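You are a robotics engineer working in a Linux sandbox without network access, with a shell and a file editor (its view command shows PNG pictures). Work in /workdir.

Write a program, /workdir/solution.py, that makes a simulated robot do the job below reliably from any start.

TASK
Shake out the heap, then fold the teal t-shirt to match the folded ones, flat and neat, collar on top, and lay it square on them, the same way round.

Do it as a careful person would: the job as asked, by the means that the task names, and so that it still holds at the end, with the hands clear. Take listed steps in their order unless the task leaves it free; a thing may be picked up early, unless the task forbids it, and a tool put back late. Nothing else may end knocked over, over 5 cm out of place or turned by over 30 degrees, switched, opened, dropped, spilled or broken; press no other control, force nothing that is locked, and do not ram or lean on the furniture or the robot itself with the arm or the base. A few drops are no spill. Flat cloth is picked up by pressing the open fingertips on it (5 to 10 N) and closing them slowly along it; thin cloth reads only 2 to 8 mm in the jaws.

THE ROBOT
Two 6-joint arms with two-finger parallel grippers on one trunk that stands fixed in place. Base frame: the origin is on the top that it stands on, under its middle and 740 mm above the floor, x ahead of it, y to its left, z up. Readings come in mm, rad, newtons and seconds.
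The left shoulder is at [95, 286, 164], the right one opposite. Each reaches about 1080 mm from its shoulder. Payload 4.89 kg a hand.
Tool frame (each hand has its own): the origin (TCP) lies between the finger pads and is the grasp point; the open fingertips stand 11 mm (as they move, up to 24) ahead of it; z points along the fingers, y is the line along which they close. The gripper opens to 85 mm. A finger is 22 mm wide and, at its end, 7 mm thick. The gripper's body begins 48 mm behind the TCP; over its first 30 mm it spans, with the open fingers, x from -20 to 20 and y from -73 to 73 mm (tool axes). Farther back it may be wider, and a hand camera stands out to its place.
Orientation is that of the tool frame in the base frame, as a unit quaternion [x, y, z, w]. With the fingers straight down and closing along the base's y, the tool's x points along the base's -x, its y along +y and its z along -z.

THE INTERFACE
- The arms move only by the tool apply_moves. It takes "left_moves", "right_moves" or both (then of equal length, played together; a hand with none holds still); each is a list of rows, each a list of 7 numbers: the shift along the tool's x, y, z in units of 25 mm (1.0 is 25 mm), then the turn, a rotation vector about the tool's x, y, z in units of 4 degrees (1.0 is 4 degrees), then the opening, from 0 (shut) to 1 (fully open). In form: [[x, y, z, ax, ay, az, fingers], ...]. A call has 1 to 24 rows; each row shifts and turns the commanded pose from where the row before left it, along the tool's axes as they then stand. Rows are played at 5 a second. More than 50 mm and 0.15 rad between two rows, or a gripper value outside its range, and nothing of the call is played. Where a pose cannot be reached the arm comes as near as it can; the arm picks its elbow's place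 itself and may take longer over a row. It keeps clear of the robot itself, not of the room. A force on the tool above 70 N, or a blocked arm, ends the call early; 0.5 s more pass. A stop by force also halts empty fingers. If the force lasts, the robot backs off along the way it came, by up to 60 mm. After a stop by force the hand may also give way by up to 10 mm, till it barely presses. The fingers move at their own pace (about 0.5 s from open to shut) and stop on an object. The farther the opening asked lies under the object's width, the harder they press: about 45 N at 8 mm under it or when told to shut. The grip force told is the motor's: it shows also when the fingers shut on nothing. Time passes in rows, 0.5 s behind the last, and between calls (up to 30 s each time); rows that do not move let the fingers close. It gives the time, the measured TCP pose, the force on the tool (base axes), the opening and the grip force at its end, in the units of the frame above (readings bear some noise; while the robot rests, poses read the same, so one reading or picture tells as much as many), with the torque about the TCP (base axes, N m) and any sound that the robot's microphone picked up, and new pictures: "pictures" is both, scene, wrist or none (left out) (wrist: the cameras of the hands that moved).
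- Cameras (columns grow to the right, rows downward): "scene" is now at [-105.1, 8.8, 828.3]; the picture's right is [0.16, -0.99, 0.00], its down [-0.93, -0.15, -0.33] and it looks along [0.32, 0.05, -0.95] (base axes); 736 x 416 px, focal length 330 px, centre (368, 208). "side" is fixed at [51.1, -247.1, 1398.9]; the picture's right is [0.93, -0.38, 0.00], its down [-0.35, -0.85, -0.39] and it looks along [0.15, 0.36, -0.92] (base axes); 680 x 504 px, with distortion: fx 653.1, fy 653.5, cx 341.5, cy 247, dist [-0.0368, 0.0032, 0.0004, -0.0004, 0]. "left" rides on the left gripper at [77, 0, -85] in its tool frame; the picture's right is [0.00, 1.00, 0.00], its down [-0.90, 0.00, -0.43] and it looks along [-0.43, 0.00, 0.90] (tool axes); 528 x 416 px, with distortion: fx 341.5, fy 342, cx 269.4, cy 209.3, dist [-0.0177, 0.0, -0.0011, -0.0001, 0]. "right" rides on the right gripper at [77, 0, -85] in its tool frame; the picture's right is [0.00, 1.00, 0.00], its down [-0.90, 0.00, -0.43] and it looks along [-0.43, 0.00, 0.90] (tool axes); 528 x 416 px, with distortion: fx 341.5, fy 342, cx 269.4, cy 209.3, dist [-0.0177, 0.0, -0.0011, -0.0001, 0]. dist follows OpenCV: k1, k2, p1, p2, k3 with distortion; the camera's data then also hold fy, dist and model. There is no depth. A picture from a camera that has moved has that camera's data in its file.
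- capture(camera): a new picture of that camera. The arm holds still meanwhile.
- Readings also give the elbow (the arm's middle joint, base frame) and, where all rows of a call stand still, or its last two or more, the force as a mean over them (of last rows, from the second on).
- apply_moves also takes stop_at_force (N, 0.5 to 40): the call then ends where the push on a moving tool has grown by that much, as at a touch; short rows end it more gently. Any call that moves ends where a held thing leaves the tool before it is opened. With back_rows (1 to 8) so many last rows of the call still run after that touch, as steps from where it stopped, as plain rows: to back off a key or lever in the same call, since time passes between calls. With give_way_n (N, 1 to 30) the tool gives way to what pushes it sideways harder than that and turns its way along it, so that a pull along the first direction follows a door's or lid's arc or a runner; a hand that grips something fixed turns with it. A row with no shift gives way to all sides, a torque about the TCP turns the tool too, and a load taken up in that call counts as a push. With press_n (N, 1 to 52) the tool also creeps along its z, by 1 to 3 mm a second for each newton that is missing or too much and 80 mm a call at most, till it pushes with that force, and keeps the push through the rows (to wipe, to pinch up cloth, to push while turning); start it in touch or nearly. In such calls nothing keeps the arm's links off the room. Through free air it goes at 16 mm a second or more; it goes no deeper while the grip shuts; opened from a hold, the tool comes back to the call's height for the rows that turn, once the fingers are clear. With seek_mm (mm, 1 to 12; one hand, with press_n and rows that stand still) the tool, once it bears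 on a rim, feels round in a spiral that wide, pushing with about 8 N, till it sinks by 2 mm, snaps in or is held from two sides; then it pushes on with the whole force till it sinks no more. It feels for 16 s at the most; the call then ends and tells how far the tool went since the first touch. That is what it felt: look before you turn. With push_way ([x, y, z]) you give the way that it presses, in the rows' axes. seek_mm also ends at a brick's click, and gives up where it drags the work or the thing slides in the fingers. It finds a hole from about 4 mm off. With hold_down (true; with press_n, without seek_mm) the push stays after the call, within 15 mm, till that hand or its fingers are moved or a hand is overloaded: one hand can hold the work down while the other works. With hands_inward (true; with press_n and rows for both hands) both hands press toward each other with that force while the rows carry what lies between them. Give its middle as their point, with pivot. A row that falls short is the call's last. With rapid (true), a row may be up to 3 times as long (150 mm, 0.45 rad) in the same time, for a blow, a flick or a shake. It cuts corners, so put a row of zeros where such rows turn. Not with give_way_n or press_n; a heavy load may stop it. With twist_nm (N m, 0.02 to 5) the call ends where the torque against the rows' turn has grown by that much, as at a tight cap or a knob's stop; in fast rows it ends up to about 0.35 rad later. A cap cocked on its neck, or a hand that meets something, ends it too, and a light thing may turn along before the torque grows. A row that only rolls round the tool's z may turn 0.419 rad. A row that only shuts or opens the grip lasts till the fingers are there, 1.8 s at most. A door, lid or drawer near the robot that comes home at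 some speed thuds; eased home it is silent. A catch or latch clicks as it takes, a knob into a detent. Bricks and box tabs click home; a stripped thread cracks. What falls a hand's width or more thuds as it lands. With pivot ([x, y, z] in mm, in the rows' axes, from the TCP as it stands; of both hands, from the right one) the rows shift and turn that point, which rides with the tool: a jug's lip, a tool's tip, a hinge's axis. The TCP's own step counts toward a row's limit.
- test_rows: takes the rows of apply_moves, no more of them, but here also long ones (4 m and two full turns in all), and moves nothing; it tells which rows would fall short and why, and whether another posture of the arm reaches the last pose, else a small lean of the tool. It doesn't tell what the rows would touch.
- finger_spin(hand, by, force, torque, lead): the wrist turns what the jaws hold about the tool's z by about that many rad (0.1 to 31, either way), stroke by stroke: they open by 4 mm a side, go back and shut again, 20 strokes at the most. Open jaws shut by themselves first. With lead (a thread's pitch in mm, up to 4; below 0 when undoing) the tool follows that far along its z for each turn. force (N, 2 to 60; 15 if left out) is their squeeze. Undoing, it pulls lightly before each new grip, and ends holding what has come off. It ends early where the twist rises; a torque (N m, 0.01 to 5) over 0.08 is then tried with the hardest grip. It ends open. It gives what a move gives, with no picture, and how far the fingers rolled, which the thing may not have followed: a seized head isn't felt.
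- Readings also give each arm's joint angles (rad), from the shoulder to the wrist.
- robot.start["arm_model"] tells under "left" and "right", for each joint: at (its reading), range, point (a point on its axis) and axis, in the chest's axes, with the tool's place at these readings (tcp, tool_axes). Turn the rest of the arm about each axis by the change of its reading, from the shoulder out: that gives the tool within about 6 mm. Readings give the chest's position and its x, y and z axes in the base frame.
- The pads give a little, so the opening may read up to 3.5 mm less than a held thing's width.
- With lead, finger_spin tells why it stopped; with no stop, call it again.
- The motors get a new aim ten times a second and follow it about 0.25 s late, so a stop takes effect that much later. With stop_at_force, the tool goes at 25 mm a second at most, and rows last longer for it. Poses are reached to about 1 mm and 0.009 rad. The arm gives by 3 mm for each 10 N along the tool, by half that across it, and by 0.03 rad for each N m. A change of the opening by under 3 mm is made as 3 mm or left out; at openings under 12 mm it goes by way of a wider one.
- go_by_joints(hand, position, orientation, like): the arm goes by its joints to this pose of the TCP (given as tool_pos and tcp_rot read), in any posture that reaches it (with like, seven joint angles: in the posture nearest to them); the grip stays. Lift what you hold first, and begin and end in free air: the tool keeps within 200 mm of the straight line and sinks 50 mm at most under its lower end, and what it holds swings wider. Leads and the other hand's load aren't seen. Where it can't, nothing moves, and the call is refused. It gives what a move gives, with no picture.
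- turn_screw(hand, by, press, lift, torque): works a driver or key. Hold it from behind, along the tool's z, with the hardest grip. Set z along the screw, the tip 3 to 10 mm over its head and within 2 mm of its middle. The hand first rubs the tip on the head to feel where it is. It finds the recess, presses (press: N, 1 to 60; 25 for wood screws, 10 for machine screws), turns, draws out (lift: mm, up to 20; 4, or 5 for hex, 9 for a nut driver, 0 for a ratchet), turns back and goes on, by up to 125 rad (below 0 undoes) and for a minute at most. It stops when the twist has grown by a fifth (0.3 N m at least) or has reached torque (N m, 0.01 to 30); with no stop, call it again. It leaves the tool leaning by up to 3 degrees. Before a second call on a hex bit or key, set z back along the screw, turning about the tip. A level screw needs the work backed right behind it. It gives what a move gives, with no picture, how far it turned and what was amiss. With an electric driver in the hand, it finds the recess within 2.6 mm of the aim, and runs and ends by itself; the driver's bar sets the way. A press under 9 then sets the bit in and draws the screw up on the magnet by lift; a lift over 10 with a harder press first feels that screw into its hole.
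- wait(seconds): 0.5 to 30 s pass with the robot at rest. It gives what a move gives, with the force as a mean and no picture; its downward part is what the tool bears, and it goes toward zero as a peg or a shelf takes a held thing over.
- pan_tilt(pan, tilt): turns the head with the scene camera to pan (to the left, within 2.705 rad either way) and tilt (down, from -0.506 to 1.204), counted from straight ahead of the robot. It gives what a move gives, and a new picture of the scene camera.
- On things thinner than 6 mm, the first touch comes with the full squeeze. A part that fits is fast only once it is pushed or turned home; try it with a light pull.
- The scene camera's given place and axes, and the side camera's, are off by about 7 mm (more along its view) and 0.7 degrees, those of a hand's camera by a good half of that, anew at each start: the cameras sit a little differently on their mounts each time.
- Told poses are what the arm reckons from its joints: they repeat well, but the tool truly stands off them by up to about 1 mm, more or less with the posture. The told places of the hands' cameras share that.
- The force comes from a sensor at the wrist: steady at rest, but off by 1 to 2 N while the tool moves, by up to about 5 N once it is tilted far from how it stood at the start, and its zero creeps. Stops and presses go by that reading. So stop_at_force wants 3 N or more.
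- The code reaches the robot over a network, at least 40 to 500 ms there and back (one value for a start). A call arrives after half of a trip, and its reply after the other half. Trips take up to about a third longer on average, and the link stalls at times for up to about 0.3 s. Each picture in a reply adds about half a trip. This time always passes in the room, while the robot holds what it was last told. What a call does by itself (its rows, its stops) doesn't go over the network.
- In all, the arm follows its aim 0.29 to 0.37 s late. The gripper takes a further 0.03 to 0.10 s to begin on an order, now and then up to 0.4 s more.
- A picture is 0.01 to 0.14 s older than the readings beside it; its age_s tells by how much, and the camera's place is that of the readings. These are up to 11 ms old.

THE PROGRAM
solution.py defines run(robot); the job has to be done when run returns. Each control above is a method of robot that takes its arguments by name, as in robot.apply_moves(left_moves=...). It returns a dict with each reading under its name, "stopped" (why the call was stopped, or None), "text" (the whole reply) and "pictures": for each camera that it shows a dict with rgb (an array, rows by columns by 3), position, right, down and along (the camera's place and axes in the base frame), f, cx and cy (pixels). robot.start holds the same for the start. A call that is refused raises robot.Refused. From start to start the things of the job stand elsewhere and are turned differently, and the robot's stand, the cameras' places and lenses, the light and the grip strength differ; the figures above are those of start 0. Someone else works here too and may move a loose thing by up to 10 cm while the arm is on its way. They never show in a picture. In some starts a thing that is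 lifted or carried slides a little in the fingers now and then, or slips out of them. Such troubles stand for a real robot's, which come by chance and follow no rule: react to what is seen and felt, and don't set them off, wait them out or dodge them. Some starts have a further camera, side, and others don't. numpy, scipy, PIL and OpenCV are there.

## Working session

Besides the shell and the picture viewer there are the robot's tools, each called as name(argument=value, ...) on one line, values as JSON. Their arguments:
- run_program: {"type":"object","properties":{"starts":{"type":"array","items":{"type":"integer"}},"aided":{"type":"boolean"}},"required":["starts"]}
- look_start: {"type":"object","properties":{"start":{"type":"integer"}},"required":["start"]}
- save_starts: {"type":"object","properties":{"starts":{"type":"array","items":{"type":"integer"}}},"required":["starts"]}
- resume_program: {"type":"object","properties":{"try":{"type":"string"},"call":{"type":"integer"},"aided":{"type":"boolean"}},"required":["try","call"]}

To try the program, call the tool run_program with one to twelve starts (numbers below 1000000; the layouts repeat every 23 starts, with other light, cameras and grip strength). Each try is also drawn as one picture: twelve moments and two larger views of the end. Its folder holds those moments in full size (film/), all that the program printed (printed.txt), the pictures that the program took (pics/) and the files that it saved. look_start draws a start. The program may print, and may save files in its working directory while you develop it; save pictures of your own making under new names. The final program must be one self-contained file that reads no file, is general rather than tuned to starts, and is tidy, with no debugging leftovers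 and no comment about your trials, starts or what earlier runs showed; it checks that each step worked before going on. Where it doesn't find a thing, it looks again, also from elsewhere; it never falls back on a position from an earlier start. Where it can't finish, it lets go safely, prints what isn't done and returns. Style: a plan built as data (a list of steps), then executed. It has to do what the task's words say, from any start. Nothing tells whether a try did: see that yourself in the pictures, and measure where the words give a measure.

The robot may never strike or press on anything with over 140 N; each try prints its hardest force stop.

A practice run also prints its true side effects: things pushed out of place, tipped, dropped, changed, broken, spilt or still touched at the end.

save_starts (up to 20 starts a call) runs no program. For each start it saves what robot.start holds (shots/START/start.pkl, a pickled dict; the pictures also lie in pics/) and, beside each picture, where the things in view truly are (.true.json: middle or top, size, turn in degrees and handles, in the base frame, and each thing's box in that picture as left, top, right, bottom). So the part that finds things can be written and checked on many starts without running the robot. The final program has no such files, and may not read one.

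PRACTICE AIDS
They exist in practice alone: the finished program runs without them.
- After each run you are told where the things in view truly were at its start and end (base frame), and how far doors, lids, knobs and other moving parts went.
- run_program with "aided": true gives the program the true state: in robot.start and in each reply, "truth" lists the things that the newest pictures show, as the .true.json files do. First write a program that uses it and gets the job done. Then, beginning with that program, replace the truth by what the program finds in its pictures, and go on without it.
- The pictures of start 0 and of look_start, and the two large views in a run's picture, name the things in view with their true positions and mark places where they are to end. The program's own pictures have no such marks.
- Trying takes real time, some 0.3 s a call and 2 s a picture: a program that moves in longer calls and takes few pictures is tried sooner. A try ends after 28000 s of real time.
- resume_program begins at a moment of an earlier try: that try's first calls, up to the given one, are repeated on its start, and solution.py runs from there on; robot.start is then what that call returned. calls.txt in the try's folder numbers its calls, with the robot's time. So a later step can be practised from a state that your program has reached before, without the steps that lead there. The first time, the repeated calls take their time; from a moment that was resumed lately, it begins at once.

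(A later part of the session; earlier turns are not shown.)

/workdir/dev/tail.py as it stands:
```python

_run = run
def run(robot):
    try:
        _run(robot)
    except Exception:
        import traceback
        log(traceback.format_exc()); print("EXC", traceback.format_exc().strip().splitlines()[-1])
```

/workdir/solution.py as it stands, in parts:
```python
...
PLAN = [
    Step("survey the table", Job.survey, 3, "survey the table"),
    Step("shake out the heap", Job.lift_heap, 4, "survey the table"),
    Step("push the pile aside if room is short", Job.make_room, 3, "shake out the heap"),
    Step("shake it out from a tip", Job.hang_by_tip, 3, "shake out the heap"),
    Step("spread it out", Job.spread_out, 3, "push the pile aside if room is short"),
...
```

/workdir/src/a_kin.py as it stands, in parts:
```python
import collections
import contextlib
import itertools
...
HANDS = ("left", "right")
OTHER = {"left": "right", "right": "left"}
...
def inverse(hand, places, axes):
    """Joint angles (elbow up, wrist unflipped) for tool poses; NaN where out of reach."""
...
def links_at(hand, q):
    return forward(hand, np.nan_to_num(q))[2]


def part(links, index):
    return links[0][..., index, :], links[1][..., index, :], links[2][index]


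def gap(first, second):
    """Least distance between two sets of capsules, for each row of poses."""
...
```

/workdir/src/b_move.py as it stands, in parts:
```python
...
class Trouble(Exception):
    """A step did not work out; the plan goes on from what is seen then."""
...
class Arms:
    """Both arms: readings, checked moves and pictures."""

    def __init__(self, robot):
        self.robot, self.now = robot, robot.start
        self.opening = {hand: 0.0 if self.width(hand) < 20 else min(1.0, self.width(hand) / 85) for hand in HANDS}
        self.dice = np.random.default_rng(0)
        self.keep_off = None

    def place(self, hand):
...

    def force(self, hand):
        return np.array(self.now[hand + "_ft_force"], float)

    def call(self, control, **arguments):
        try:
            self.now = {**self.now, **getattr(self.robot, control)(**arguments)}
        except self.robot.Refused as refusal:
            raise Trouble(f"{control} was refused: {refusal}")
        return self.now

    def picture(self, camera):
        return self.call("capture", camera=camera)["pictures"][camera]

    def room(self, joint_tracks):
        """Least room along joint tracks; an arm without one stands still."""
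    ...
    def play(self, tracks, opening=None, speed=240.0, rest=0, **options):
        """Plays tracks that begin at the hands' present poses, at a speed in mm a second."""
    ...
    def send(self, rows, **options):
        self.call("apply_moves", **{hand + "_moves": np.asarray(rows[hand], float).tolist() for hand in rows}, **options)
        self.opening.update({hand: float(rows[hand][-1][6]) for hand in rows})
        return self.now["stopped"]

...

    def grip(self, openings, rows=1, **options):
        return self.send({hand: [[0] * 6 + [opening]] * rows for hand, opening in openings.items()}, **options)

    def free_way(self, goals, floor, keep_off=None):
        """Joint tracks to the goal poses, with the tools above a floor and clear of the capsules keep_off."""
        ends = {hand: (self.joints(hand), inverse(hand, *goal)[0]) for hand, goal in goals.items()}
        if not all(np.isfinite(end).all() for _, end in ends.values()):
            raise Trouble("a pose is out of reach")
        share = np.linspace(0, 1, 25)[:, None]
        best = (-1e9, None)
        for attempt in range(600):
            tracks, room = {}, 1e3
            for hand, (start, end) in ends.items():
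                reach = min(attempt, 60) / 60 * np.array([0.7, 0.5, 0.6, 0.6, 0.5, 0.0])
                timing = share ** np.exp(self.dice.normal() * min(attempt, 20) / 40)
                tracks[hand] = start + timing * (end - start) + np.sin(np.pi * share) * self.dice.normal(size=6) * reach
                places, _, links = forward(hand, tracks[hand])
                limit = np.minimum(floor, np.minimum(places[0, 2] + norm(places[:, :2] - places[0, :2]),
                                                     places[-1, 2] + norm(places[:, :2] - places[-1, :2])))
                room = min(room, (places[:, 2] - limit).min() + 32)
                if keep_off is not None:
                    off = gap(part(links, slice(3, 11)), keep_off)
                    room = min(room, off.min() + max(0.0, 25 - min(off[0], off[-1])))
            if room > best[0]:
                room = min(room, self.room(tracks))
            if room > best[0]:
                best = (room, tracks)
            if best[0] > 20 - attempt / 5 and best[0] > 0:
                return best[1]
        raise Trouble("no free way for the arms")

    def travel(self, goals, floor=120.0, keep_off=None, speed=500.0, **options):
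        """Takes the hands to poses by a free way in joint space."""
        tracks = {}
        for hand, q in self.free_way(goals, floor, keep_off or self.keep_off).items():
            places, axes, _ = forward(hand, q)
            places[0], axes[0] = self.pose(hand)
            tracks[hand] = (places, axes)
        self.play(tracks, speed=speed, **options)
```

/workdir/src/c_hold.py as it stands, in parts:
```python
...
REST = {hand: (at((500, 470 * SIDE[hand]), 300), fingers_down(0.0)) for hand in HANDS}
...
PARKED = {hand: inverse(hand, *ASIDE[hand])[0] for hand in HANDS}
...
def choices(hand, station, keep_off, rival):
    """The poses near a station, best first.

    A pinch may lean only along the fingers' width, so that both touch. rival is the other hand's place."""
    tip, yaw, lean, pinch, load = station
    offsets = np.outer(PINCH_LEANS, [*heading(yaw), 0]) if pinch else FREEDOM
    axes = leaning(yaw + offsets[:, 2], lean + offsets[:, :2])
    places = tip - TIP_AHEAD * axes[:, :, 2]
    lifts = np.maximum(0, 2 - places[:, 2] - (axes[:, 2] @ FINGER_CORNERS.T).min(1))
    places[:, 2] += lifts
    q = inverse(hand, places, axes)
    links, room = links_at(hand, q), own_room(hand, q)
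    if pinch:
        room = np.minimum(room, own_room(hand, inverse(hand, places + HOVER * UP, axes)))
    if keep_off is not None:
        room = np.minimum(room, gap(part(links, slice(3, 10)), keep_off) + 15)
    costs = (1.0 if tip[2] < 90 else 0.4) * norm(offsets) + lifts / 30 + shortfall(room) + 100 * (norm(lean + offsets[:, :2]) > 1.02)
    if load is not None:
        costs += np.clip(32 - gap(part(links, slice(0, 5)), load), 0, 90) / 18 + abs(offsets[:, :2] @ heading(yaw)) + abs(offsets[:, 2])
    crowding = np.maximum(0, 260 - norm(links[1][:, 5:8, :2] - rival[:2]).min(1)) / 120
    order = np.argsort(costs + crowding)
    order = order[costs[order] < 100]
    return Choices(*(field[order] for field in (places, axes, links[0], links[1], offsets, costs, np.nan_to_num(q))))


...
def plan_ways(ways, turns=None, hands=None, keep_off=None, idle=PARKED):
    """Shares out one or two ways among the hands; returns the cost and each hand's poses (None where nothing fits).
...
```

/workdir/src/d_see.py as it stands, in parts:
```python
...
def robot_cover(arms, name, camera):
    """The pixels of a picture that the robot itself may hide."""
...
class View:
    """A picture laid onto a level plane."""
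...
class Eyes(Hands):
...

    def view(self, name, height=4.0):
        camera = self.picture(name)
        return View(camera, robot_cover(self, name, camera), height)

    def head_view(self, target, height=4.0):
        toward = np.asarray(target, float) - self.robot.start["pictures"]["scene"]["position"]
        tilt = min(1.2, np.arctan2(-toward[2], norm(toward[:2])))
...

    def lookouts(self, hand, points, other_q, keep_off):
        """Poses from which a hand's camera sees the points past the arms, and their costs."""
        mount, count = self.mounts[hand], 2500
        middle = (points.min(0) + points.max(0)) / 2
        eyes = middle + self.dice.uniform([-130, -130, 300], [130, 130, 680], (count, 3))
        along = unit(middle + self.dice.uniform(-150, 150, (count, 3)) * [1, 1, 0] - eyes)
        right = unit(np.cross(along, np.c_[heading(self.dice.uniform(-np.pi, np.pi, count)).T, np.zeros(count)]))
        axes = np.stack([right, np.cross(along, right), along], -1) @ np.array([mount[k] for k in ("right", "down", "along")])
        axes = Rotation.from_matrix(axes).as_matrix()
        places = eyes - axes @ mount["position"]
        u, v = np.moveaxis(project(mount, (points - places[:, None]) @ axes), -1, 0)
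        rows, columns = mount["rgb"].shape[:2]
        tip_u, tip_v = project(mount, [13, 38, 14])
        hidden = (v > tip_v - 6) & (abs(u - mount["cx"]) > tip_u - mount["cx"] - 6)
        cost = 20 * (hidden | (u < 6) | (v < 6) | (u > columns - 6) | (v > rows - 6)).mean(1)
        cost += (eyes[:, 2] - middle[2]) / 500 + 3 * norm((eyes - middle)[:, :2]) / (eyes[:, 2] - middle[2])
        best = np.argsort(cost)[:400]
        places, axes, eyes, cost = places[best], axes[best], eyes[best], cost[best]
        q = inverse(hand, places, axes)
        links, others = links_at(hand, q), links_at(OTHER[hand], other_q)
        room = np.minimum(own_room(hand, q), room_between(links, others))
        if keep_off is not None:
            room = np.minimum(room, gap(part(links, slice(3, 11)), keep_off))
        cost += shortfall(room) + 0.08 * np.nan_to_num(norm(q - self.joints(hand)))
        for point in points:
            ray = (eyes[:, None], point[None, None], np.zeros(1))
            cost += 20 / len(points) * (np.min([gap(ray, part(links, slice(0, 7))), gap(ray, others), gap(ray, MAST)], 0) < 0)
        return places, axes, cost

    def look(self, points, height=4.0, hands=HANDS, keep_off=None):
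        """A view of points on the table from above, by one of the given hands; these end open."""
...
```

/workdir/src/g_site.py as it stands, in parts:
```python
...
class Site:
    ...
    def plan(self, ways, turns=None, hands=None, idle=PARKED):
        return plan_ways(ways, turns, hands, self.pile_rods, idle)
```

```bash
cd /workdir; cat src/e_shape.py src/h_cloth.py; cat dev/mock.py | head -70
```

```text
# ---------------------------------------------------------------- the shirt's shape

# Half of the flat shirt's edge as (along, across) in mm, from the back of the neck to the hem.
HALF_EDGE = np.array([[218, 0], [222, 30], [234, 52], [214, 100], [194, 147], [174, 190], [122, 262],
                      [42, 213], [48, 173], [-100, 172], [-240, 171], [-240, 0]], float)
EDGE = np.vstack([HALF_EDGE, HALF_EDGE[-2:0:-1] * [1, -1]])


class Frame:
    """A place and a direction on the table; its points are (along, across)."""

    def __init__(self, origin, angle):
        self.origin, self.angle = np.asarray(origin, float)[:2], float(angle)
        self.axes = np.array([heading(angle), perp(heading(angle))])

    def __call__(self, points):
        return self.origin + np.asarray(points, float) @ self.axes

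    def local(self, points):
        return (np.asarray(points, float)[..., :2] - self.origin) @ self.axes.T


def fit_edge(depth, model, frame, scale=8.0):
    """The frame near the given one that puts the model's points on a mask's edge, and their misses."""
    def misses(guess):
        return sample(depth, Frame(guess[:2], guess[2] / 200)(model))

    best = optimize.least_squares(misses, [*frame.origin, 200 * frame.angle], loss="cauchy", f_scale=scale,
                                  diff_step=None, x_scale=10.0, max_nfev=40)
    return Frame(best.x[:2], best.x[2] / 200), best.fun


def fit_box(line, frame):
    """The rectangle that an outline follows, as its frame and half sizes, and how far each point lies outside it."""
    def misses(guess):
        return (abs(Frame(guess[:2], guess[2] / 200).local(line)) - guess[3:]).max(1)

    low, high = np.percentile(frame.local(line), [8, 92], axis=0)
    best = optimize.least_squares(misses, [*frame((low + high) / 2), 200 * frame.angle, *(high - low) / 2], loss="soft_l1", f_scale=4.0)
    return Frame(best.x[:2], best.x[2] / 200), best.x[3:], best.fun


# ---------------------------------------------------------------- reading the shirt

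# The print as (along, across) from the gem's middle, which lies GEM_AT up from the shirt's middle.
GEM = np.array([[37, 33], [6, 52], [-52, 0], [6, -52], [37, -33]], float)
LETTERS = np.stack(np.meshgrid([-72.0, -68.0, -64.0], np.arange(-68.0, 69.0, 4)), -1).reshape(-1, 2)
GEM_AT = 89.0


def find_print(view, cloth):
    """The shirt's frame as its print tells it, or None where no whole gem shows."""
    ink = grown(cloth, -3) & view.seen & ~view.teal
    gems = [blob for blob in blobs(grown(grown(ink, -8), 8)) if area(blob & view.purple) > 1500]
    if not gems or not 3500 < area(gems[0]) < 9000:
        return None
    middle, depth, letters = GRID[gems[0]].mean(0), depth_in(gems[0]), ink & ~grown(gems[0], 4)
    edge = resampled(np.vstack([GEM, GEM[:1]]), 5)
    frames = [Frame(middle, angle) for angle in np.radians(np.arange(0, 360, 3))]
    best = min(frames, key=lambda frame: np.abs(sample(depth, frame(edge))).mean() - 8 * sample(letters, frame(LETTERS)).mean())
    return Frame(best([-GEM_AT, 0]), best.angle)


def bends(line, reach=24.0):
    """How sharply an outline turns at each of its points; corners that stand out count above 0."""
    step = int(reach / CELL)
    ahead, behind = (np.roll(line, -step, 0) - line) @ [1, 1j], (line - np.roll(line, step, 0)) @ [1, 1j]
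    return np.angle(ahead / behind)


def stretches(line, arcs):
    """For each point of an outline, the points that far along it, as complex numbers about their middle."""
    around = (line @ [1, 1j])[(np.arange(len(line))[:, None] + (arcs / CELL).astype(int)) % len(line)]
    return around - around.mean(1, keepdims=True)


def laid_over(around, half, arcs):
    """How far each stretch of an outline lies off a symmetric piece of edge that is turned to fit it."""
    half = resampled(np.asarray(half, float), 1.0)[abs(arcs)]
    model = half[:, 0] + 1j * np.sign(arcs) * half[:, 1]
    model -= model.mean()
    turn = around @ model.conj()
    return around * (turn / abs(turn)).conj()[:, None] - model


def find_neck(line, expected=None):
    """The index of the neck's middle on an outline, and how far (mm) the outline there is from a collar's and shoulders'."""
    arcs, misfit = np.arange(-126, 127, 6), np.inf
    around, weights = stretches(line, arcs), np.where(abs(arcs) < 80, 2.0, 1.0)
    weights = np.sqrt(weights / weights.sum())
    hinges = np.c_[arcs ** 0, arcs, np.maximum(0, arcs - 55), np.maximum(0, -arcs - 55)] * weights[:, None]
    for dip, width in itertools.product((0.7, 1.1), (0.9, 1.0, 1.1)):
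        half = HALF_EDGE[:7] * [1, width]
        half[:2, 0] = half[2, 0] + dip * (half[:2, 0] - half[2, 0])
        off = laid_over(around, half, arcs).real
        detail = off * weights - (off * weights) @ hinges @ np.linalg.pinv(hinges)
        misfit = np.minimum(misfit, norm(detail) + 0.3 * np.sqrt((off ** 2).mean(1)))
    if expected is not None:
        misfit = misfit - 1.0 + np.maximum(0, norm(line - expected) - 30) / 15
    return int(np.argmin(misfit)), float(misfit.min())


def find_hem(line, facing):
    """How far (mm) an outline is from a hem between two square corners, the index of its middle, and its half length.

    A hem that faces the given way is the likelier one."""
    found, likely = [], 3 * unit(np.roll(line, -50, 0) - np.roll(line, 50, 0)) @ perp(heading(facing))
    for half in (146, 154, 162, 170):
        arcs = np.arange(-half - 80, half + 81, 6)
        misfit = np.sqrt((abs(laid_over(stretches(line, arcs), [[0, 0], [0, half], [-90, half]], arcs)) ** 2).mean(1)) - likely
        found.append((float(misfit.min()), int(np.argmin(misfit)), half))
    return min(found)


def creases(view, mask):
    """The share of a mask's inside that lies in the shade of folds and wrinkles."""
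    light = np.log(view.rgb[..., 1] + 6.0)
    shade = cv2.GaussianBlur(light, (0, 0), 6.0) - cv2.GaussianBlur(light, (0, 0), 1.2)
    inside = grown(mask & view.teal, -14)
    return area(inside & (shade > 0.09)) / max(area(inside), 1.0)
"""Stand-in for the robot with painted pictures: checks control flow and that calls are well formed."""
import os, runpy, time
exec(open('/workdir/dev/lib.py').read())
def texture(f):
    v=load(f); m=max(blobs(solid(v)),key=lambda b:area(b&(norm(GRID-[380,-60])<200))); return v.rgb,m
class Mock:
    class Refused(Exception): pass
    def __init__(s, n):
        s.start=pickle.load(open(f'/workdir/shots/{n}/start.pkl','rb')); s.st=dict(s.start); s.eyes=Eyes(s)
        v,table,s.pile=site_of(n); s.bg=np.where((table>0)[...,None],np.uint8([170,125,80]),np.uint8([130,125,125]))
        m=solid(v)&~filled(s.pile(CORNERS*(PILE_HALF+45)))&(table>0); s.cloth=[(blobs(m)[0],(50,125,125))]
        s.D=texture('/workdir/runs/012_start14/p025_right.pkl'); s.sides=set(); s.cam=dict(s.start['pictures']['scene']); s.cpu=time.process_time()
    def out(s,**k): return {**s.st,'pictures':{},'stopped':None,**k}
    def frames(s):
        f=sys._getframe(); d={}
        while f: d.setdefault(f.f_code.co_name,f.f_locals); f=f.f_back
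        return d
    def released(s):
        d=s.frames(); job=d['run']['job']; T=(50,125,125)
        if 'lay_line' in d:
            F=job.trail; s.cloth=[(filled(F([[-235,0],[-100,50],[100,70],[235,0],[0,-60]]))&(job.site.posts>0),T)]
        elif 'spread_once' in d:
            F=Frame(job.lane([-35,0]),job.lane.angle); m=filled(F(EDGE*[1,1])); P=F.local(GRID); m&=(P[...,0]>-130)&(job.site.posts>0)
            s.cloth=[(m,T)]+([(filled(F(GEM+[GEM_AT,0])),(120,70,170))] if int(os.environ.get('UP',1)) else [])
        elif 'lay_flat' in d: s.F=Frame(job.bed.origin+[4,-6],job.bed.angle+.03); s.sides=set(); s.cloth=[(filled(s.F(EDGE)),T)]
        elif 'fold_side' in d:
            s.sides.add(d['fold_side']['side']); E=EDGE.copy(); E[:,1]=np.clip(E[:,1],-107 if -1 in s.sides else -999,107 if 1 in s.sides else 999); s.cloth=[(filled(s.F(E)),T)]
        elif 'fold_half' in d: s.cloth=[(filled(s.F(CORNERS*[117,107]+[117,0])),T)]
        elif 'stack' in d: s.cloth=[]
    def apply_moves(s,**k):
        lim=3 if k.get('rapid') else 1; opened=False; pushing='push' in s.frames() and 'stop_at_force' in k; part=0.45 if 'stop_at_force' in k and not pushing else 1
        for h in HANDS:
            rows=k.get(h+'_moves')
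            if not rows: continue
            assert len(rows)<=24
            p0=p=np.array(s.st[h+'_tool_pos'],float); R=Rotation.from_quat(s.st[h+'_tcp_rot']).as_matrix()
            for r in rows:
                r=np.array(r); assert norm(r[:3])*25<=50*lim and np.radians(norm(r[3:6])*4)<=0.15*lim and 0<=r[6]<=1, r
                p=p+R@r[:3]*25*part; R=R@spin(np.radians(r[3:6]*4)*part)
            q=inverse(h,p,R)[0]; opened|=s.st[h+'_width']<10 and rows[-1][6]>0
            s.st.update({h+'_tool_pos':p.tolist(),h+'_tcp_rot':Rotation.from_matrix(R).as_quat().tolist(),h+'_joint angles':np.insert(q,2,0).tolist(),h+'_width':max(4.5,85*rows[-1][6])})
            n=len(rows)
            if pushing and k['stop_at_force']==30:
                mv=(p-p0)[:2]; s.pile=Frame(s.pile.origin+mv*(1-19/norm(mv)),s.pile.angle+0.03)
        s.st['clock']+=0.7+0.2*n
        if opened: s.released()
        return s.out(stopped='force' if 'stop_at_force' in k and not pushing else None)
    def render(s,cam):
        d=s.frames()
        top=s.bg.copy()
        for m,c in s.cloth: top[m]=c[m] if np.ndim(c)==3 else c
        pile=np.zeros_like(top); pile[filled(s.pile(CORNERS*PILE_HALF))]=(50,125,125); pile[filled(s.pile(GEM*[-1,1]+[35,0]))]=(120,70,170)
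        h,w=cam['rgb'].shape[:2]; u,v=np.meshgrid(np.arange(w),np.arange(h)); cam={**cam,'dist':[0.]*5,'fy':cam['f']}
        ray=np.asarray(cam['along'])+((u-cam['cx'])/cam['f'])[...,None]*cam['right']+((v-cam['cy'])/cam['f'])[...,None]*cam['down']
        def at_z(im,z):
            P=cam['position']+ray*((z-cam['position'][2])/np.minimum(ray[...,2],-1e-3))[...,None]; c=((P[...,:2]-CORNER)/CELL).astype(np.float32)
            return cv2.remap(im,c[...,1],c[...,0],cv2.INTER_NEAREST)
        a,b=at_z(top,4),at_z(pile,45); cam['rgb']=np.where(b.any(-1,keepdims=True),b,a); return cam
    def capture(s,camera):
        m=s.eyes.mounts[camera]; p=np.array(s.st[camera+'_tool_pos']); R=Rotation.from_quat(s.st[camera+'_tcp_rot']).as_matrix()
        return s.out(pictures={camera:s.render({**m,'position':p+R@m['position'],**{k:R@m[k] for k in ('right','down','along')}})})
    def pan_tilt(s,pan,tilt):
        s.st['clock']+=1.4; a=np.array([np.cos(pan)*np.cos(tilt),np.sin(pan)*np.cos(tilt),-np.sin(tilt)]); r=np.array([np.sin(pan),-np.cos(pan),0])
        return s.out(pictures={'scene':s.render({**s.cam,'position':np.array(s.cam['position']),'along':a,'right':r,'down':np.cross(a,r)})})
    def wait(s,seconds): s.st['clock']+=seconds; return s.out()
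if __name__=='__main__':
  for n in map(int,sys.argv[1:]):
    d=f'/tmp/mock/m_start{n}'; os.system(f'rm -rf {d}'); os.makedirs(d); os.chdir(d); t=time.process_time(); M=Mock(n)
    runpy.run_path('/workdir/solution.py')['run'](M)
    print('==',n,'clock %.0f cpu %.0f'%(M.st['clock'],time.process_time()-t),flush=True)
```

```bash
cd /workdir; grep -n "\.look(\|\.grip(\|\.travel(\|keep_off=\|idle=\|\.force(\|floor=\|\.view(" src/*.py | cut -c1-170; grep -n "force\|def look\|grip" dev/*.py | grep -v "^dev/old" | grep -E "dev/(debug|dbg|z|mk)" | head; cat dev/mk.sh; ls src
```

```text
src/b_move.py:150:    def free_way(self, goals, floor, keep_off=None):
src/b_move.py:178:    def travel(self, goals, floor=120.0, keep_off=None, speed=500.0, **options):
src/c_hold.py:123:def plan_ways(ways, turns=None, hands=None, keep_off=None, idle=PARKED):
src/d_see.py:185:    def look(self, points, height=4.0, hands=HANDS, keep_off=None):
src/d_see.py:195:                self.travel(goals, keep_off=keep_off, opening=dict.fromkeys(hands, 1.0), rest=1)
src/d_see.py:196:                return self.view(hand, height)
src/g_site.py:85:    def plan(self, ways, turns=None, hands=None, idle=PARKED):
src/j_job.py:90:                self.travel(ASIDE, opening=dict.fromkeys(HANDS, 1.0))
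src/j_job.py:94:            view = self.look(points, height)
src/j_job.py:98:                view.add(self.look(GRID[unseen].mean(0) + rim(np.array([120, 120]), 60), height).hide(self.site.pile_box))
src/j_job.py:105:            pile = measure_pile(self.look(place + rim(PILE_HALF + 45, 60), top - 5))
src/j_job.py:119:    def approach(self, poses, others=ASIDE, floor=120.0):
src/j_job.py:125:        self.travel({**others, **hover}, floor, opening=dict.fromkeys(poses, PINCH_OPENING / 85))
src/j_job.py:149:            self.pinch({hand: stops for hand, stops in poses.items() if hand not in lead}, others={}, floor=200.0)
src/j_job.py:157:        self.grip(dict.fromkeys(poses, 0.4))
src/j_job.py:200:        self.travel({**ASIDE, hand: above}, 160.0, opening=dict.fromkeys(HANDS, 1.0))
src/j_job.py:227:                self.grip(dict.fromkeys(shut, 0.5))
src/j_job.py:236:        self.travel({hand: max(poses, key=lambda pose: clearance(hand, pose)) for hand, poses in END_POSES.items()},
src/j_job.py:259:        self.travel(ASIDE, opening=dict.fromkeys(HANDS, 1.0))
src/j_job.py:314:            self.grip({hand: 0.0})
src/j_job.py:567:        view = self.look(pile(rim(PILE_HALF + 70, 60)), PILE_TOP + 15)
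dev/dbg.py:21:                s += f" | {h[0]} {np.round(self.tip(h)).astype(int).tolist()} F{r[h+'_ft_force']} w{r[h+'_width']}"
dev/dbg.py:25:    if "SHORT" in s or (r["stopped"] and "stop_at_force" not in arguments): s += f" Q {self.joints('left').round(2).tolist()} {self.joints('right').round(2).tolist()}"
dev/dbg.py:49:_watch(globals(), "plan_lift", lambda r, site, take, *a: (take.grips.round().tolist(), r and (r[0] and list(r[0]), True)))
#!/bin/bash
cd /workdir; cat src/[a-y]_*.py dev/dbg.py "$@" dev/tail.py > solution.py; python3 -m py_compile solution.py && date
a_kin.py
b_move.py
c_hold.py
d_see.py
e_shape.py
g_site.py
h_cloth.py
i_ways.py
j_job.py
```

```bash
cd /workdir; cat > /tmp/e3.py <<'E'
def sub(f,a,b,n=1):
    s=open(f).read(); assert s.count(a)==n,(f,a,s.count(a)); open(f,'w').write(s.replace(a,b))
A,B,C,D,S,G='src/a_kin.py','src/b_move.py','src/c_hold.py','src/d_see.py','src/e_shape.py','src/g_site.py'
sub(A,'import collections\n','''"""Shakes out a heaped t-shirt, folds it like the ones on the pile and lays it on them.

The shirt is lifted, shaken and laid out again until its shoulders can be taken. It is then laid face down, its sides
are folded in and its hem up, and the packet is turned over onto the pile. PLAN, at the end, lists the steps.
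Lengths are in mm and angles in rad, in the base frame.
"""
import collections
''')
sub(B,'''    def force(self, hand):
        return np.array(self.now[hand + "_ft_force"], float)

''','')
sub(B,'''    def grip(self, openings, rows=1, **options):
        return self.send({hand: [[0] * 6 + [opening]] * rows for hand, opening in openings.items()}, **options)
''','''    def grip(self, openings):
        self.send({hand: [[0] * 6 + [opening]] for hand, opening in openings.items()})
''')
sub(B,'def free_way(self, goals, floor, keep_off=None):','def free_way(self, goals, floor):')
sub(B,'with the tools above a floor and clear of the capsules keep_off."""','with the tools above a floor and the arms clear of the pile."""')
sub(B,'''                if keep_off is not None:
                    off = gap(part(links, slice(3, 11)), keep_off)
''','''                if self.keep_off is not None:
                    off = gap(part(links, slice(3, 11)), self.keep_off)
''')
sub(B,'def travel(self, goals, floor=120.0, keep_off=None, speed=500.0, **options):','def travel(self, goals, floor=120.0, **options):')
sub(B,'self.free_way(goals, floor, keep_off or self.keep_off)','self.free_way(goals, floor)')
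sub(B,'self.play(tracks, speed=speed, **options)','self.play(tracks, speed=500.0, **options)')
sub(D,'''    def view(self, name, height=4.0):
        camera = self.picture(name)
        return View(camera, robot_cover(self, name, camera), height)

    def head_view(self, target, height=4.0):
''','''    def hand_view(self, hand, height):
        camera = self.call("capture", camera=hand)["pictures"][hand]
        return View(camera, robot_cover(self, hand, camera), height)

    def head_view(self, target, height):
''')
sub(B,'''    def picture(self, camera):
        return self.call("capture", camera=camera)["pictures"][camera]

''','')
sub(B,'"""Both arms: readings, checked moves and pictures."""','"""Both arms: readings and checked moves."""')
sub(D,'''    def lookouts(self, hand, points, other_q, keep_off):
        """Poses from which a hand's camera sees the points past the arms, and their costs."""
''','''    def lookouts(self, hand, points):
        """Poses from which a hand's camera sees the points past the arms, the other one at rest, and their costs."""
''')
sub(D,'links_at(OTHER[hand], other_q)','links_at(OTHER[hand], inverse(OTHER[hand], *REST[OTHER[hand]]))')
sub(D,'''        if keep_off is not None:
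            room = np.minimum(room, gap(part(links, slice(3, 11)), keep_off))
''','''        if self.keep_off is not None:
            room = np.minimum(room, gap(part(links, slice(3, 11)), self.keep_off))
''')
s=open(D).read(); i=s.index('    def look(self')
open(D,'w').write(s[:i]+'''    def look(self, points, height):
        """A view of points on the table from above, by the hand that sees them best; both hands end open."""
        points, options = np.c_[points, np.full(len(points), height)], []
        for hand in HANDS:
            places, axes, cost = self.lookouts(hand, points)
            options += [(cost[k], hand, {hand: (places[k], axes[k]), OTHER[hand]: REST[OTHER[hand]]}) for k in np.argsort(cost)[:4]]
        for _, hand, goals in sorted(options, key=lambda option: option[0]):
            with contextlib.suppress(Trouble):
                self.travel(goals, opening=dict.fromkeys(HANDS, 1.0), rest=1)
                return self.hand_view(hand, height)
        raise Trouble("no place to look from")
''')
sub(S,'''f_scale=scale,
                                  diff_step=None, x_scale=10.0''','''f_scale=scale, x_scale=10.0''')
sub(G,'''    def plan(self, ways, turns=None, hands=None, idle=PARKED):
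        return plan_ways(ways, turns, hands, self.pile_rods, idle)''','''    def plan(self, ways, turns=None, hands=None):
        return plan_ways(ways, turns, hands, self.pile_rods, PARKED)''')
sub(C,'def plan_ways(ways, turns=None, hands=None, keep_off=None, idle=PARKED):','def plan_ways(ways, turns, hands, keep_off, idle):')
E
python3 /tmp/e3.py; cat dev/dbg.py | sed -n 1,60p | grep -n "picture\|view" ; cat src/[a-y]_*.py > solution.py; python3 -m py_compile solution.py; (OMP_NUM_THREADS=1 UP=0 timeout 560 python3 dev/mock.py 5 2 12 > /tmp/m1 2>&1 &  OMP_NUM_THREADS=1 UP=1 timeout 560 python3 dev/mock.py 22 6 > /tmp/m2 2>&1; wait); cat /tmp/m1 /tmp/m2 | cut -c1-200 | tail -30
```

```text
15:        if f.f_code.co_name not in ("send", "play", "<module>", "picture", "<dictcomp>", "<listcomp>", "<lambda>", "go", "view", "wrapped"): names.append(f.f_code.co_name)
27:    for c, p in (r.get("pictures") or {}).items():
30:                          state={k: v for k, v in r.items() if k not in ("pictures", "text")}), open(f"p{_N[0]:03d}_{c}.pkl", "wb"))
32:    if t and r.get("pictures"): log("     truth", t["own_corners"], "neck", t["neck"], "open", t["lies_open"], "top", t["top_z"])
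== 5 clock 165 cpu 49
== 2 clock 184 cpu 187
== 12 clock 162 cpu 24
== 22 clock 167 cpu 164
== 6 clock 160 cpu 166
```

run_program(starts=[207,208,209,210,211,212,213,214,215,216,217,218])

```text
start 207: the program ran to its end; ended at 325 s after 115 calls; force stops 0; side effects: none; picture: runs/028_start207/film.png
truly, at the start (base frame, mm): teal t-shirt middle [158.0, 30.0, 30.0], its own corners (two of the hem, then the upper outer ends) [[140.0, 109.0, 2.0], [128.0, 27.0, 5.0], [77.0, 1.0, 1.0], [211.0, 121.0, 1.0]], the middle of its top edge [184.0, -68.0, 9.0], 18% lying open; folded teal t-shirt middle [539.0, 343.0, 40.0], turned 25.0 degrees; folded teal t-shirt middle [531.0, 348.0, 19.0], turned 22.0 degrees; shirt display board middle [534.0, 346.0, 5.0], turned 24.0 degrees
truly, at the end (base frame, mm): teal t-shirt middle [542.0, 324.0, 63.0], its own corners (two of the hem, then the upper outer ends) [[441.0, 411.0, 60.0], [546.0, 464.0, 61.0], [563.0, 376.0, 59.0], [491.0, 329.0, 63.0]], the middle of its top edge [486.0, 429.0, 65.0], 29% lying open; folded teal t-shirt middle [539.0, 343.0, 40.0], turned 25.0 degrees; folded teal t-shirt middle [531.0, 348.0, 19.0], turned 22.0 degrees; shirt display board middle [534.0, 346.0, 5.0], turned 24.0 degrees
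check that it lies flat: the shirt does not lie flat and face down

start 208: the program ran to its end; ended at 439 s after 161 calls; force stops 0; side effects: none; picture: runs/028_start208/film.png
truly, at the start (base frame, mm): teal t-shirt middle [210.0, -130.0, 30.0], its own corners (two of the hem, then the upper outer ends) [[132.0, -111.0, 2.0], [200.0, -159.0, 5.0], [201.0, -216.0, 1.0], [152.0, -42.0, 1.0]], the middle of its top edge [310.0, -151.0, 9.0], 18% lying open
truly, at the end (base frame, mm): teal t-shirt middle [327.0, 270.0, 65.0], its own corners (two of the hem, then the upper outer ends) [[230.0, 184.0, 59.0], [212.0, 319.0, 54.0], [283.0, 335.0, 59.0], [302.0, 215.0, 55.0]], the middle of its top edge [196.0, 249.0, 52.0], 29% lying open; folded teal t-shirt middle [312.0, 255.0, 40.0], turned 102.0 degrees; folded teal t-shirt middle [301.0, 242.0, 19.0], turned 99.0 degrees; shirt display board middle [307.0, 251.0, 5.0], turned 101.0 degrees
check that it lies flat: the shirt does not lie flat and face down

start 209: the program ran to its end; ended at 390 s after 142 calls; force stops 0; side effects: none; picture: runs/028_start209/film.png
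truly, at the start (base frame, mm): teal t-shirt middle [210.0, 12.0, 30.0], its own corners (two of the hem, then the upper outer ends) [[155.0, 72.0, 2.0], [185.0, -6.0, 5.0], [154.0, -53.0, 1.0], [211.0, 117.0, 1.0]], the middle of its top edge [280.0, -62.0, 9.0], 17% lying open; folded teal t-shirt middle [428.0, 330.0, 40.0], turned 32.0 degrees; folded teal t-shirt middle [423.0, 339.0, 19.0], turned 29.0 degrees; shirt display board middle [423.0, 334.0, 5.0], turned 31.0 degrees
truly, at the end (base frame, mm): teal t-shirt middle [433.0, 313.0, 63.0], its own corners (two of the hem, then the upper outer ends) [[281.0, 365.0, 50.0], [446.0, 436.0, 56.0], [401.0, 317.0, 56.0], [418.0, 358.0, 68.0]], the middle of its top edge [374.0, 424.0, 52.0], 30% lying open; folded teal t-shirt middle [431.0, 330.0, 40.0], turned 32.0 degrees; folded teal t-shirt middle [426.0, 338.0, 19.0], turned 29.0 degrees; shirt display board middle [426.0, 334.0, 5.0], turned 30.0 degrees

start 210: the program ran to its end; ended at 1512 s after 505 calls; force stops 0; side effects: none; picture: runs/028_start210/film.png
truly, at the start (base frame, mm): teal t-shirt middle [217.0, 40.0, 30.0], its own corners (two of the hem, then the upper outer ends) [[176.0, 109.0, 2.0], [189.0, 27.0, 5.0], [148.0, -13.0, 1.0], [240.0, 142.0, 1.0]], the middle of its top edge [270.0, -47.0, 9.0], 18% lying open; folded teal t-shirt middle [432.0, 304.0, 40.0], turned 36.0 degrees; folded teal t-shirt middle [429.0, 314.0, 19.0], turned 34.0 degrees; shirt display board middle [427.0, 307.0, 5.0], turned 35.0 degrees
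truly, at the end (base frame, mm): teal t-shirt middle [433.0, 306.0, 63.0], its own corners (two of the hem, then the upper outer ends) [[327.0, 364.0, 55.0], [434.0, 431.0, 69.0], [418.0, 346.0, 56.0], [364.0, 316.0, 59.0]], the middle of its top edge [352.0, 406.0, 47.0], 30% lying open; folded teal t-shirt middle [434.0, 306.0, 40.0], turned 37.0 degrees; folded teal t-shirt middle [431.0, 315.0, 19.0], turned 34.0 degrees; shirt display board middle [429.0, 309.0, 5.0], turned 35.0 degrees
check it on the pile: the shirt does not lie neatly on the pile
shake out the heap: the shirt is not on the pile
shake out the heap: the shirt is not on the pile
shake out the heap: the shirt is not seen
shake out the heap: the shirt is not seen
shake out the heap: the shirt is not on the pile
check that it lies flat: the shirt does not lie flat and face down
spread it out: the cloth is not in the fingers
spread it out: the shirt is still tangled
check that it lies flat: the shirt does not lie flat and face down
lay it face down: stopped in row 5 (left hand): the held thing left the tool; the commanded pose is now the measured one

start 211: the program ran to its end; ended at 1605 s after 625 calls; force stops 0; side effects: none; picture: runs/028_start211/film.png
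truly, at the start (base frame, mm): teal t-shirt middle [288.0, -120.0, 30.0], its own corners (two of the hem, then the upper outer ends) [[207.0, -112.0, 2.0], [281.0, -150.0, 5.0], [289.0, -206.0, 1.0], [219.0, -40.0, 1.0]], the middle of its top edge [389.0, -128.0, 9.0], 18% lying open; folded teal t-shirt middle [279.0, 285.0, 40.0], turned 88.0 degrees; folded teal t-shirt middle [270.0, 284.0, 19.0], turned 85.0 degrees; shirt display board middle [274.0, 282.0, 5.0], turned 86.0 degrees
truly, at the end (base frame, mm): teal t-shirt middle [301.0, 296.0, 63.0], its own corners (two of the hem, then the upper outer ends) [[179.0, 231.0, 57.0], [210.0, 415.0, 32.0], [258.0, 339.0, 66.0], [315.0, 257.0, 69.0]], the middle of its top edge [178.0, 299.0, 52.0], 28% lying open; folded teal t-shirt middle [279.0, 285.0, 40.0], turned 87.0 degrees; folded teal t-shirt middle [270.0, 284.0, 19.0], turned 85.0 degrees; shirt display board middle [274.0, 282.0, 5.0], turned 86.0 degrees
check it on the pile: the shirt does not lie neatly on the pile
check it on the pile: the shirt does not lie neatly on the pile
spread it out: the shirt is still tangled
check that it lies flat: the shirt does not lie flat and face down
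check that it lies flat: the shirt does not lie flat and face down
check that it lies flat: the shirt does not lie flat and face down
check it on the pile: the shirt does not lie neatly on the pile
check that it lies flat: the shirt does not lie flat and face down
check that it lies flat: the shirt does not lie flat and face down

start 212: the program ran to its end; ended at 1827 s after 688 calls; force stops 0; side effects: none; picture: runs/028_start212/film.png
truly, at the start (base frame, mm): teal t-shirt middle [189.0, -55.0, 30.0], its own corners (two of the hem, then the upper outer ends) [[114.0, -27.0, 2.0], [175.0, -82.0, 5.0], [169.0, -139.0, 1.0], [143.0, 39.0, 1.0]], the middle of its top edge [285.0, -89.0, 9.0], 18% lying open
truly, at the end (base frame, mm): teal t-shirt middle [236.0, -59.0, 17.0], its own corners (two of the hem, then the upper outer ends) [[320.0, -228.0, 1.0], [415.0, -51.0, 17.0], [203.0, 81.0, 8.0], [157.0, -212.0, 28.0]], the middle of its top edge [191.0, -31.0, 2.0], 40% lying open
check it on the pile: the shirt does not lie neatly on the pile
check it on the pile: the shirt does not lie neatly on the pile
check it on the pile: the shirt does not lie neatly on the pile
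shake out the heap: the shirt is not on the pile
shake out the heap: the shirt is not on the pile
shake out the heap: the shirt is not seen
shake out the heap: the shirt is not seen
fold it in half: no room for the arms on this way
fold it in half: no room for the arms on this way
fold it in half: no room for the arms on this way
check that it lies flat: the shirt does not lie flat and face down
spread it out: the cloth is not in the fingers
spread it out: the time is up
Not done: spread it out; lay it face down; check that it lies flat; fold the right side in; fold the left side in; fold it in half; lay it on the pile; check it on the pile; push the pile back

start 213: the program ran to its end; ended at 1805 s after 612 calls; force stops 0; side effects: none; picture: runs/028_start213/film.png
truly, at the start (base frame, mm): teal t-shirt middle [234.0, 190.0, 30.0], its own corners (two of the hem, then the upper outer ends) [[313.0, 179.0, 2.0], [241.0, 220.0, 5.0], [235.0, 277.0, 1.0], [299.0, 108.0, 1.0]], the middle of its top edge [132.0, 203.0, 9.0], 18% lying open
truly, at the end (base frame, mm): teal t-shirt middle [403.0, 13.0, 20.0], its own corners (two of the hem, then the upper outer ends) [[383.0, 176.0, 4.0], [328.0, 171.0, 8.0], [409.0, -57.0, 1.0], [433.0, 81.0, 21.0]], the middle of its top edge [478.0, -48.0, 16.0], 35% lying open
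check that it lies flat: the shirt does not lie flat and face down
check that it lies flat: the shirt does not lie flat and face down
spread it out: the shirt is still tangled
spread it out: the cloth is not in the fingers
spread it out: the shirt is still tangled
check that it lies flat: the shirt does not lie flat and face down
check it on the pile: the shirt does not lie neatly on the pile
check it on the pile: the shirt does not lie neatly on the pile
Not done: shake it out from a tip; spread it out; lay it face down; check that it lies flat; fold the right side in; fold the left side in; fold it in half; lay it on the pile; check it on the pile; push the pile back

start 214: the program ran to its end; ended at 432 s after 149 calls; force stops 0; side effects: none; picture: runs/028_start214/film.png
truly, at the start (base frame, mm): teal t-shirt middle [181.0, -24.0, 30.0], its own corners (two of the hem, then the upper outer ends) [[143.0, 47.0, 2.0], [152.0, -36.0, 5.0], [110.0, -74.0, 1.0], [209.0, 77.0, 1.0]], the middle of its top edge [230.0, -114.0, 9.0], 18% lying open; folded teal t-shirt middle [459.0, 195.0, 40.0], turned 27.0 degrees; folded teal t-shirt middle [452.0, 201.0, 19.0], turned 24.0 degrees; shirt display board middle [454.0, 198.0, 5.0], turned 26.0 degrees
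truly, at the end (base frame, mm): teal t-shirt middle [465.0, 186.0, 64.0], its own corners (two of the hem, then the upper outer ends) [[336.0, 250.0, 56.0], [473.0, 304.0, 60.0], [459.0, 225.0, 64.0], [444.0, 223.0, 71.0]], the middle of its top edge [409.0, 297.0, 52.0], 30% lying open; folded teal t-shirt middle [463.0, 194.0, 40.0], turned 27.0 degrees; folded teal t-shirt middle [455.0, 200.0, 19.0], turned 24.0 degrees; shirt display board middle [458.0, 198.0, 5.0], turned 26.0 degrees

start 215: the program ran to its end; ended at 1182 s after 443 calls; force stops 0; side effects: none; picture: runs/028_start215/film.png
truly, at the start (base frame, mm): teal t-shirt middle [170.0, 12.0, 30.0], its own corners (two of the hem, then the upper outer ends) [[159.0, 92.0, 2.0], [139.0, 11.0, 5.0], [87.0, -10.0, 1.0], [231.0, 98.0, 1.0]], the middle of its top edge [186.0, -88.0, 9.0], 18% lying open; folded teal t-shirt middle [516.0, 322.0, 40.0], turned 38.0 degrees; folded teal t-shirt middle [511.0, 332.0, 19.0], turned 35.0 degrees; shirt display board middle [510.0, 325.0, 5.0], turned 37.0 degrees
truly, at the end (base frame, mm): teal t-shirt middle [526.0, 303.0, 66.0], its own corners (two of the hem, then the upper outer ends) [[416.0, 351.0, 57.0], [515.0, 406.0, 62.0], [495.0, 364.0, 58.0], [496.0, 307.0, 63.0]], the middle of its top edge [443.0, 398.0, 55.0], 30% lying open; folded teal t-shirt middle [516.0, 322.0, 40.0], turned 38.0 degrees; folded teal t-shirt middle [512.0, 332.0, 19.0], turned 35.0 degrees; shirt display board middle [510.0, 325.0, 5.0], turned 37.0 degrees
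spread it out: the shirt is still tangled
spread it out: the shirt is still tangled
check that it lies flat: the shirt does not lie flat and face down
spread it out: the shirt is still tangled
check that it lies flat: the shirt does not lie flat and face down
check that it lies flat: the shirt does not lie flat and face down

start 216: the program ran to its end; ended at 656 s after 221 calls; force stops 0; side effects: none; picture: runs/028_start216/film.png
truly, at the start (base frame, mm): teal t-shirt middle [174.0, -65.0, 30.0], its own corners (two of the hem, then the upper outer ends) [[165.0, 15.0, 2.0], [143.0, -64.0, 5.0], [90.0, -84.0, 1.0], [237.0, 19.0, 1.0]], the middle of its top edge [186.0, -166.0, 9.0], 18% lying open; folded teal t-shirt middle [520.0, 280.0, 40.0], turned 58.0 degrees; folded teal t-shirt middle [504.0, 279.0, 19.0], turned 56.0 degrees; shirt display board middle [514.0, 281.0, 5.0], turned 57.0 degrees
truly, at the end (base frame, mm): teal t-shirt middle [535.0, 275.0, 65.0], its own corners (two of the hem, then the upper outer ends) [[425.0, 284.0, 55.0], [496.0, 383.0, 59.0], [506.0, 303.0, 64.0], [479.0, 250.0, 64.0]], the middle of its top edge [415.0, 341.0, 53.0], 31% lying open; folded teal t-shirt middle [521.0, 285.0, 40.0], turned 59.0 degrees; folded teal t-shirt middle [505.0, 283.0, 19.0], turned 57.0 degrees; shirt display board middle [515.0, 286.0, 5.0], turned 58.0 degrees
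check that it lies flat: the shirt does not lie flat and face down
check that it lies flat: the shirt does not lie flat and face down

start 217: the program ran to its end; ended at 480 s after 148 calls; force stops 0; side effects: none; picture: runs/028_start217/film.png
truly, at the start (base frame, mm): teal t-shirt middle [150.0, -33.0, 30.0], its own corners (two of the hem, then the upper outer ends) [[100.0, 30.0, 2.0], [124.0, -49.0, 5.0], [89.0, -94.0, 1.0], [160.0, 71.0, 1.0]], the middle of its top edge [214.0, -112.0, 9.0], 18% lying open; folded teal t-shirt middle [334.0, 252.0, 40.0], turned 72.0 degrees; folded teal t-shirt middle [323.0, 251.0, 19.0], turned 70.0 degrees; shirt display board middle [328.0, 251.0, 5.0], turned 71.0 degrees
truly, at the end (base frame, mm): teal t-shirt middle [350.0, 235.0, 65.0], its own corners (two of the hem, then the upper outer ends) [[221.0, 211.0, 68.0], [255.0, 368.0, 61.0], [327.0, 225.0, 55.0], [306.0, 218.0, 62.0]], the middle of its top edge [242.0, 260.0, 58.0], 28% lying open; folded teal t-shirt middle [334.0, 252.0, 40.0], turned 73.0 degrees; folded teal t-shirt middle [323.0, 251.0, 19.0], turned 70.0 degrees; shirt display board middle [328.0, 252.0, 5.0], turned 71.0 degrees

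start 218: the program ran to its end; ended at 522 s after 203 calls; force stops 0; side effects: none; picture: runs/028_start218/film.png
truly, at the start (base frame, mm): teal t-shirt middle [256.0, 0.0, 30.0], its own corners (two of the hem, then the upper outer ends) [[185.0, 40.0, 2.0], [237.0, -25.0, 5.0], [222.0, -80.0, 1.0], [224.0, 101.0, 1.0]], the middle of its top edge [345.0, -49.0, 9.0], 18% lying open; folded teal t-shirt middle [391.0, 395.0, 40.0], turned 98.0 degrees; folded teal t-shirt middle [379.0, 385.0, 19.0], turned 95.0 degrees; shirt display board middle [386.0, 392.0, 5.0], turned 97.0 degrees
truly, at the end (base frame, mm): teal t-shirt middle [400.0, 387.0, 63.0], its own corners (two of the hem, then the upper outer ends) [[311.0, 270.0, 46.0], [294.0, 426.0, 58.0], [350.0, 394.0, 61.0], [407.0, 338.0, 63.0]], the middle of its top edge [280.0, 365.0, 52.0], 30% lying open; folded teal t-shirt middle [391.0, 395.0, 40.0], turned 98.0 degrees; folded teal t-shirt middle [379.0, 385.0, 19.0], turned 95.0 degrees; shirt display board middle [386.0, 392.0, 5.0], turned 97.0 degrees
spread it out: the cloth is not in the fingers
check that it lies flat: the shirt does not lie flat and face down
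check that it lies flat: the shirt does not lie flat and face down
```

```bash
cd /workdir; cp solution.py dev/final_028.py; ls runs/028_start211; ls runs/028_start211/pics | head -8; ls runs/028_start211/pics | wc -l; ls runs/028_start211/film; head -12 runs/028_start211/calls.txt | cut -c1-250; cat runs/028_start211/pics/$(ls runs/028_start211/pics | grep json | tail -1) | head -c 900
```

```text
calls.txt
film
film.png
pics
printed.txt
solution.py
000_left.json
000_left.png
000_right.json
000_right.png
000_scene.json
000_scene.png
000_side.json
000_side.png
146
00_0s.png
01_62s.png
02_98s.png
03_177s.png
04_252s.png
05_396s.png
06_545s.png
07_795s.png
08_933s.png
09_1164s.png
10_1362s.png
11_1605s.png
1 2.6 s apply_moves
2 3.9 s pan_tilt
3 6.7 s apply_moves
4 6.8 s capture
5 27.9 s apply_moves
6 28.1 s capture
7 30.6 s apply_moves
8 31.6 s apply_moves
9 34.0 s apply_moves
10 36.5 s apply_moves
11 39.7 s apply_moves
12 43.1 s apply_moves
{"position": [253.8, 270.4, 688.6], "right": [0.7878, -0.6104, -0.0819], "down": [-0.6078, -0.7921, 0.0577], "along": [-0.1003, 0.0043, -0.995], "f": 341.5, "cx": 269.4, "cy": 209.3, "fy": 342.0, "dist": [-0.0177, 0.0, -0.0011, -0.0001, 0], "model": "radial", "age_s": 0.047}
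```

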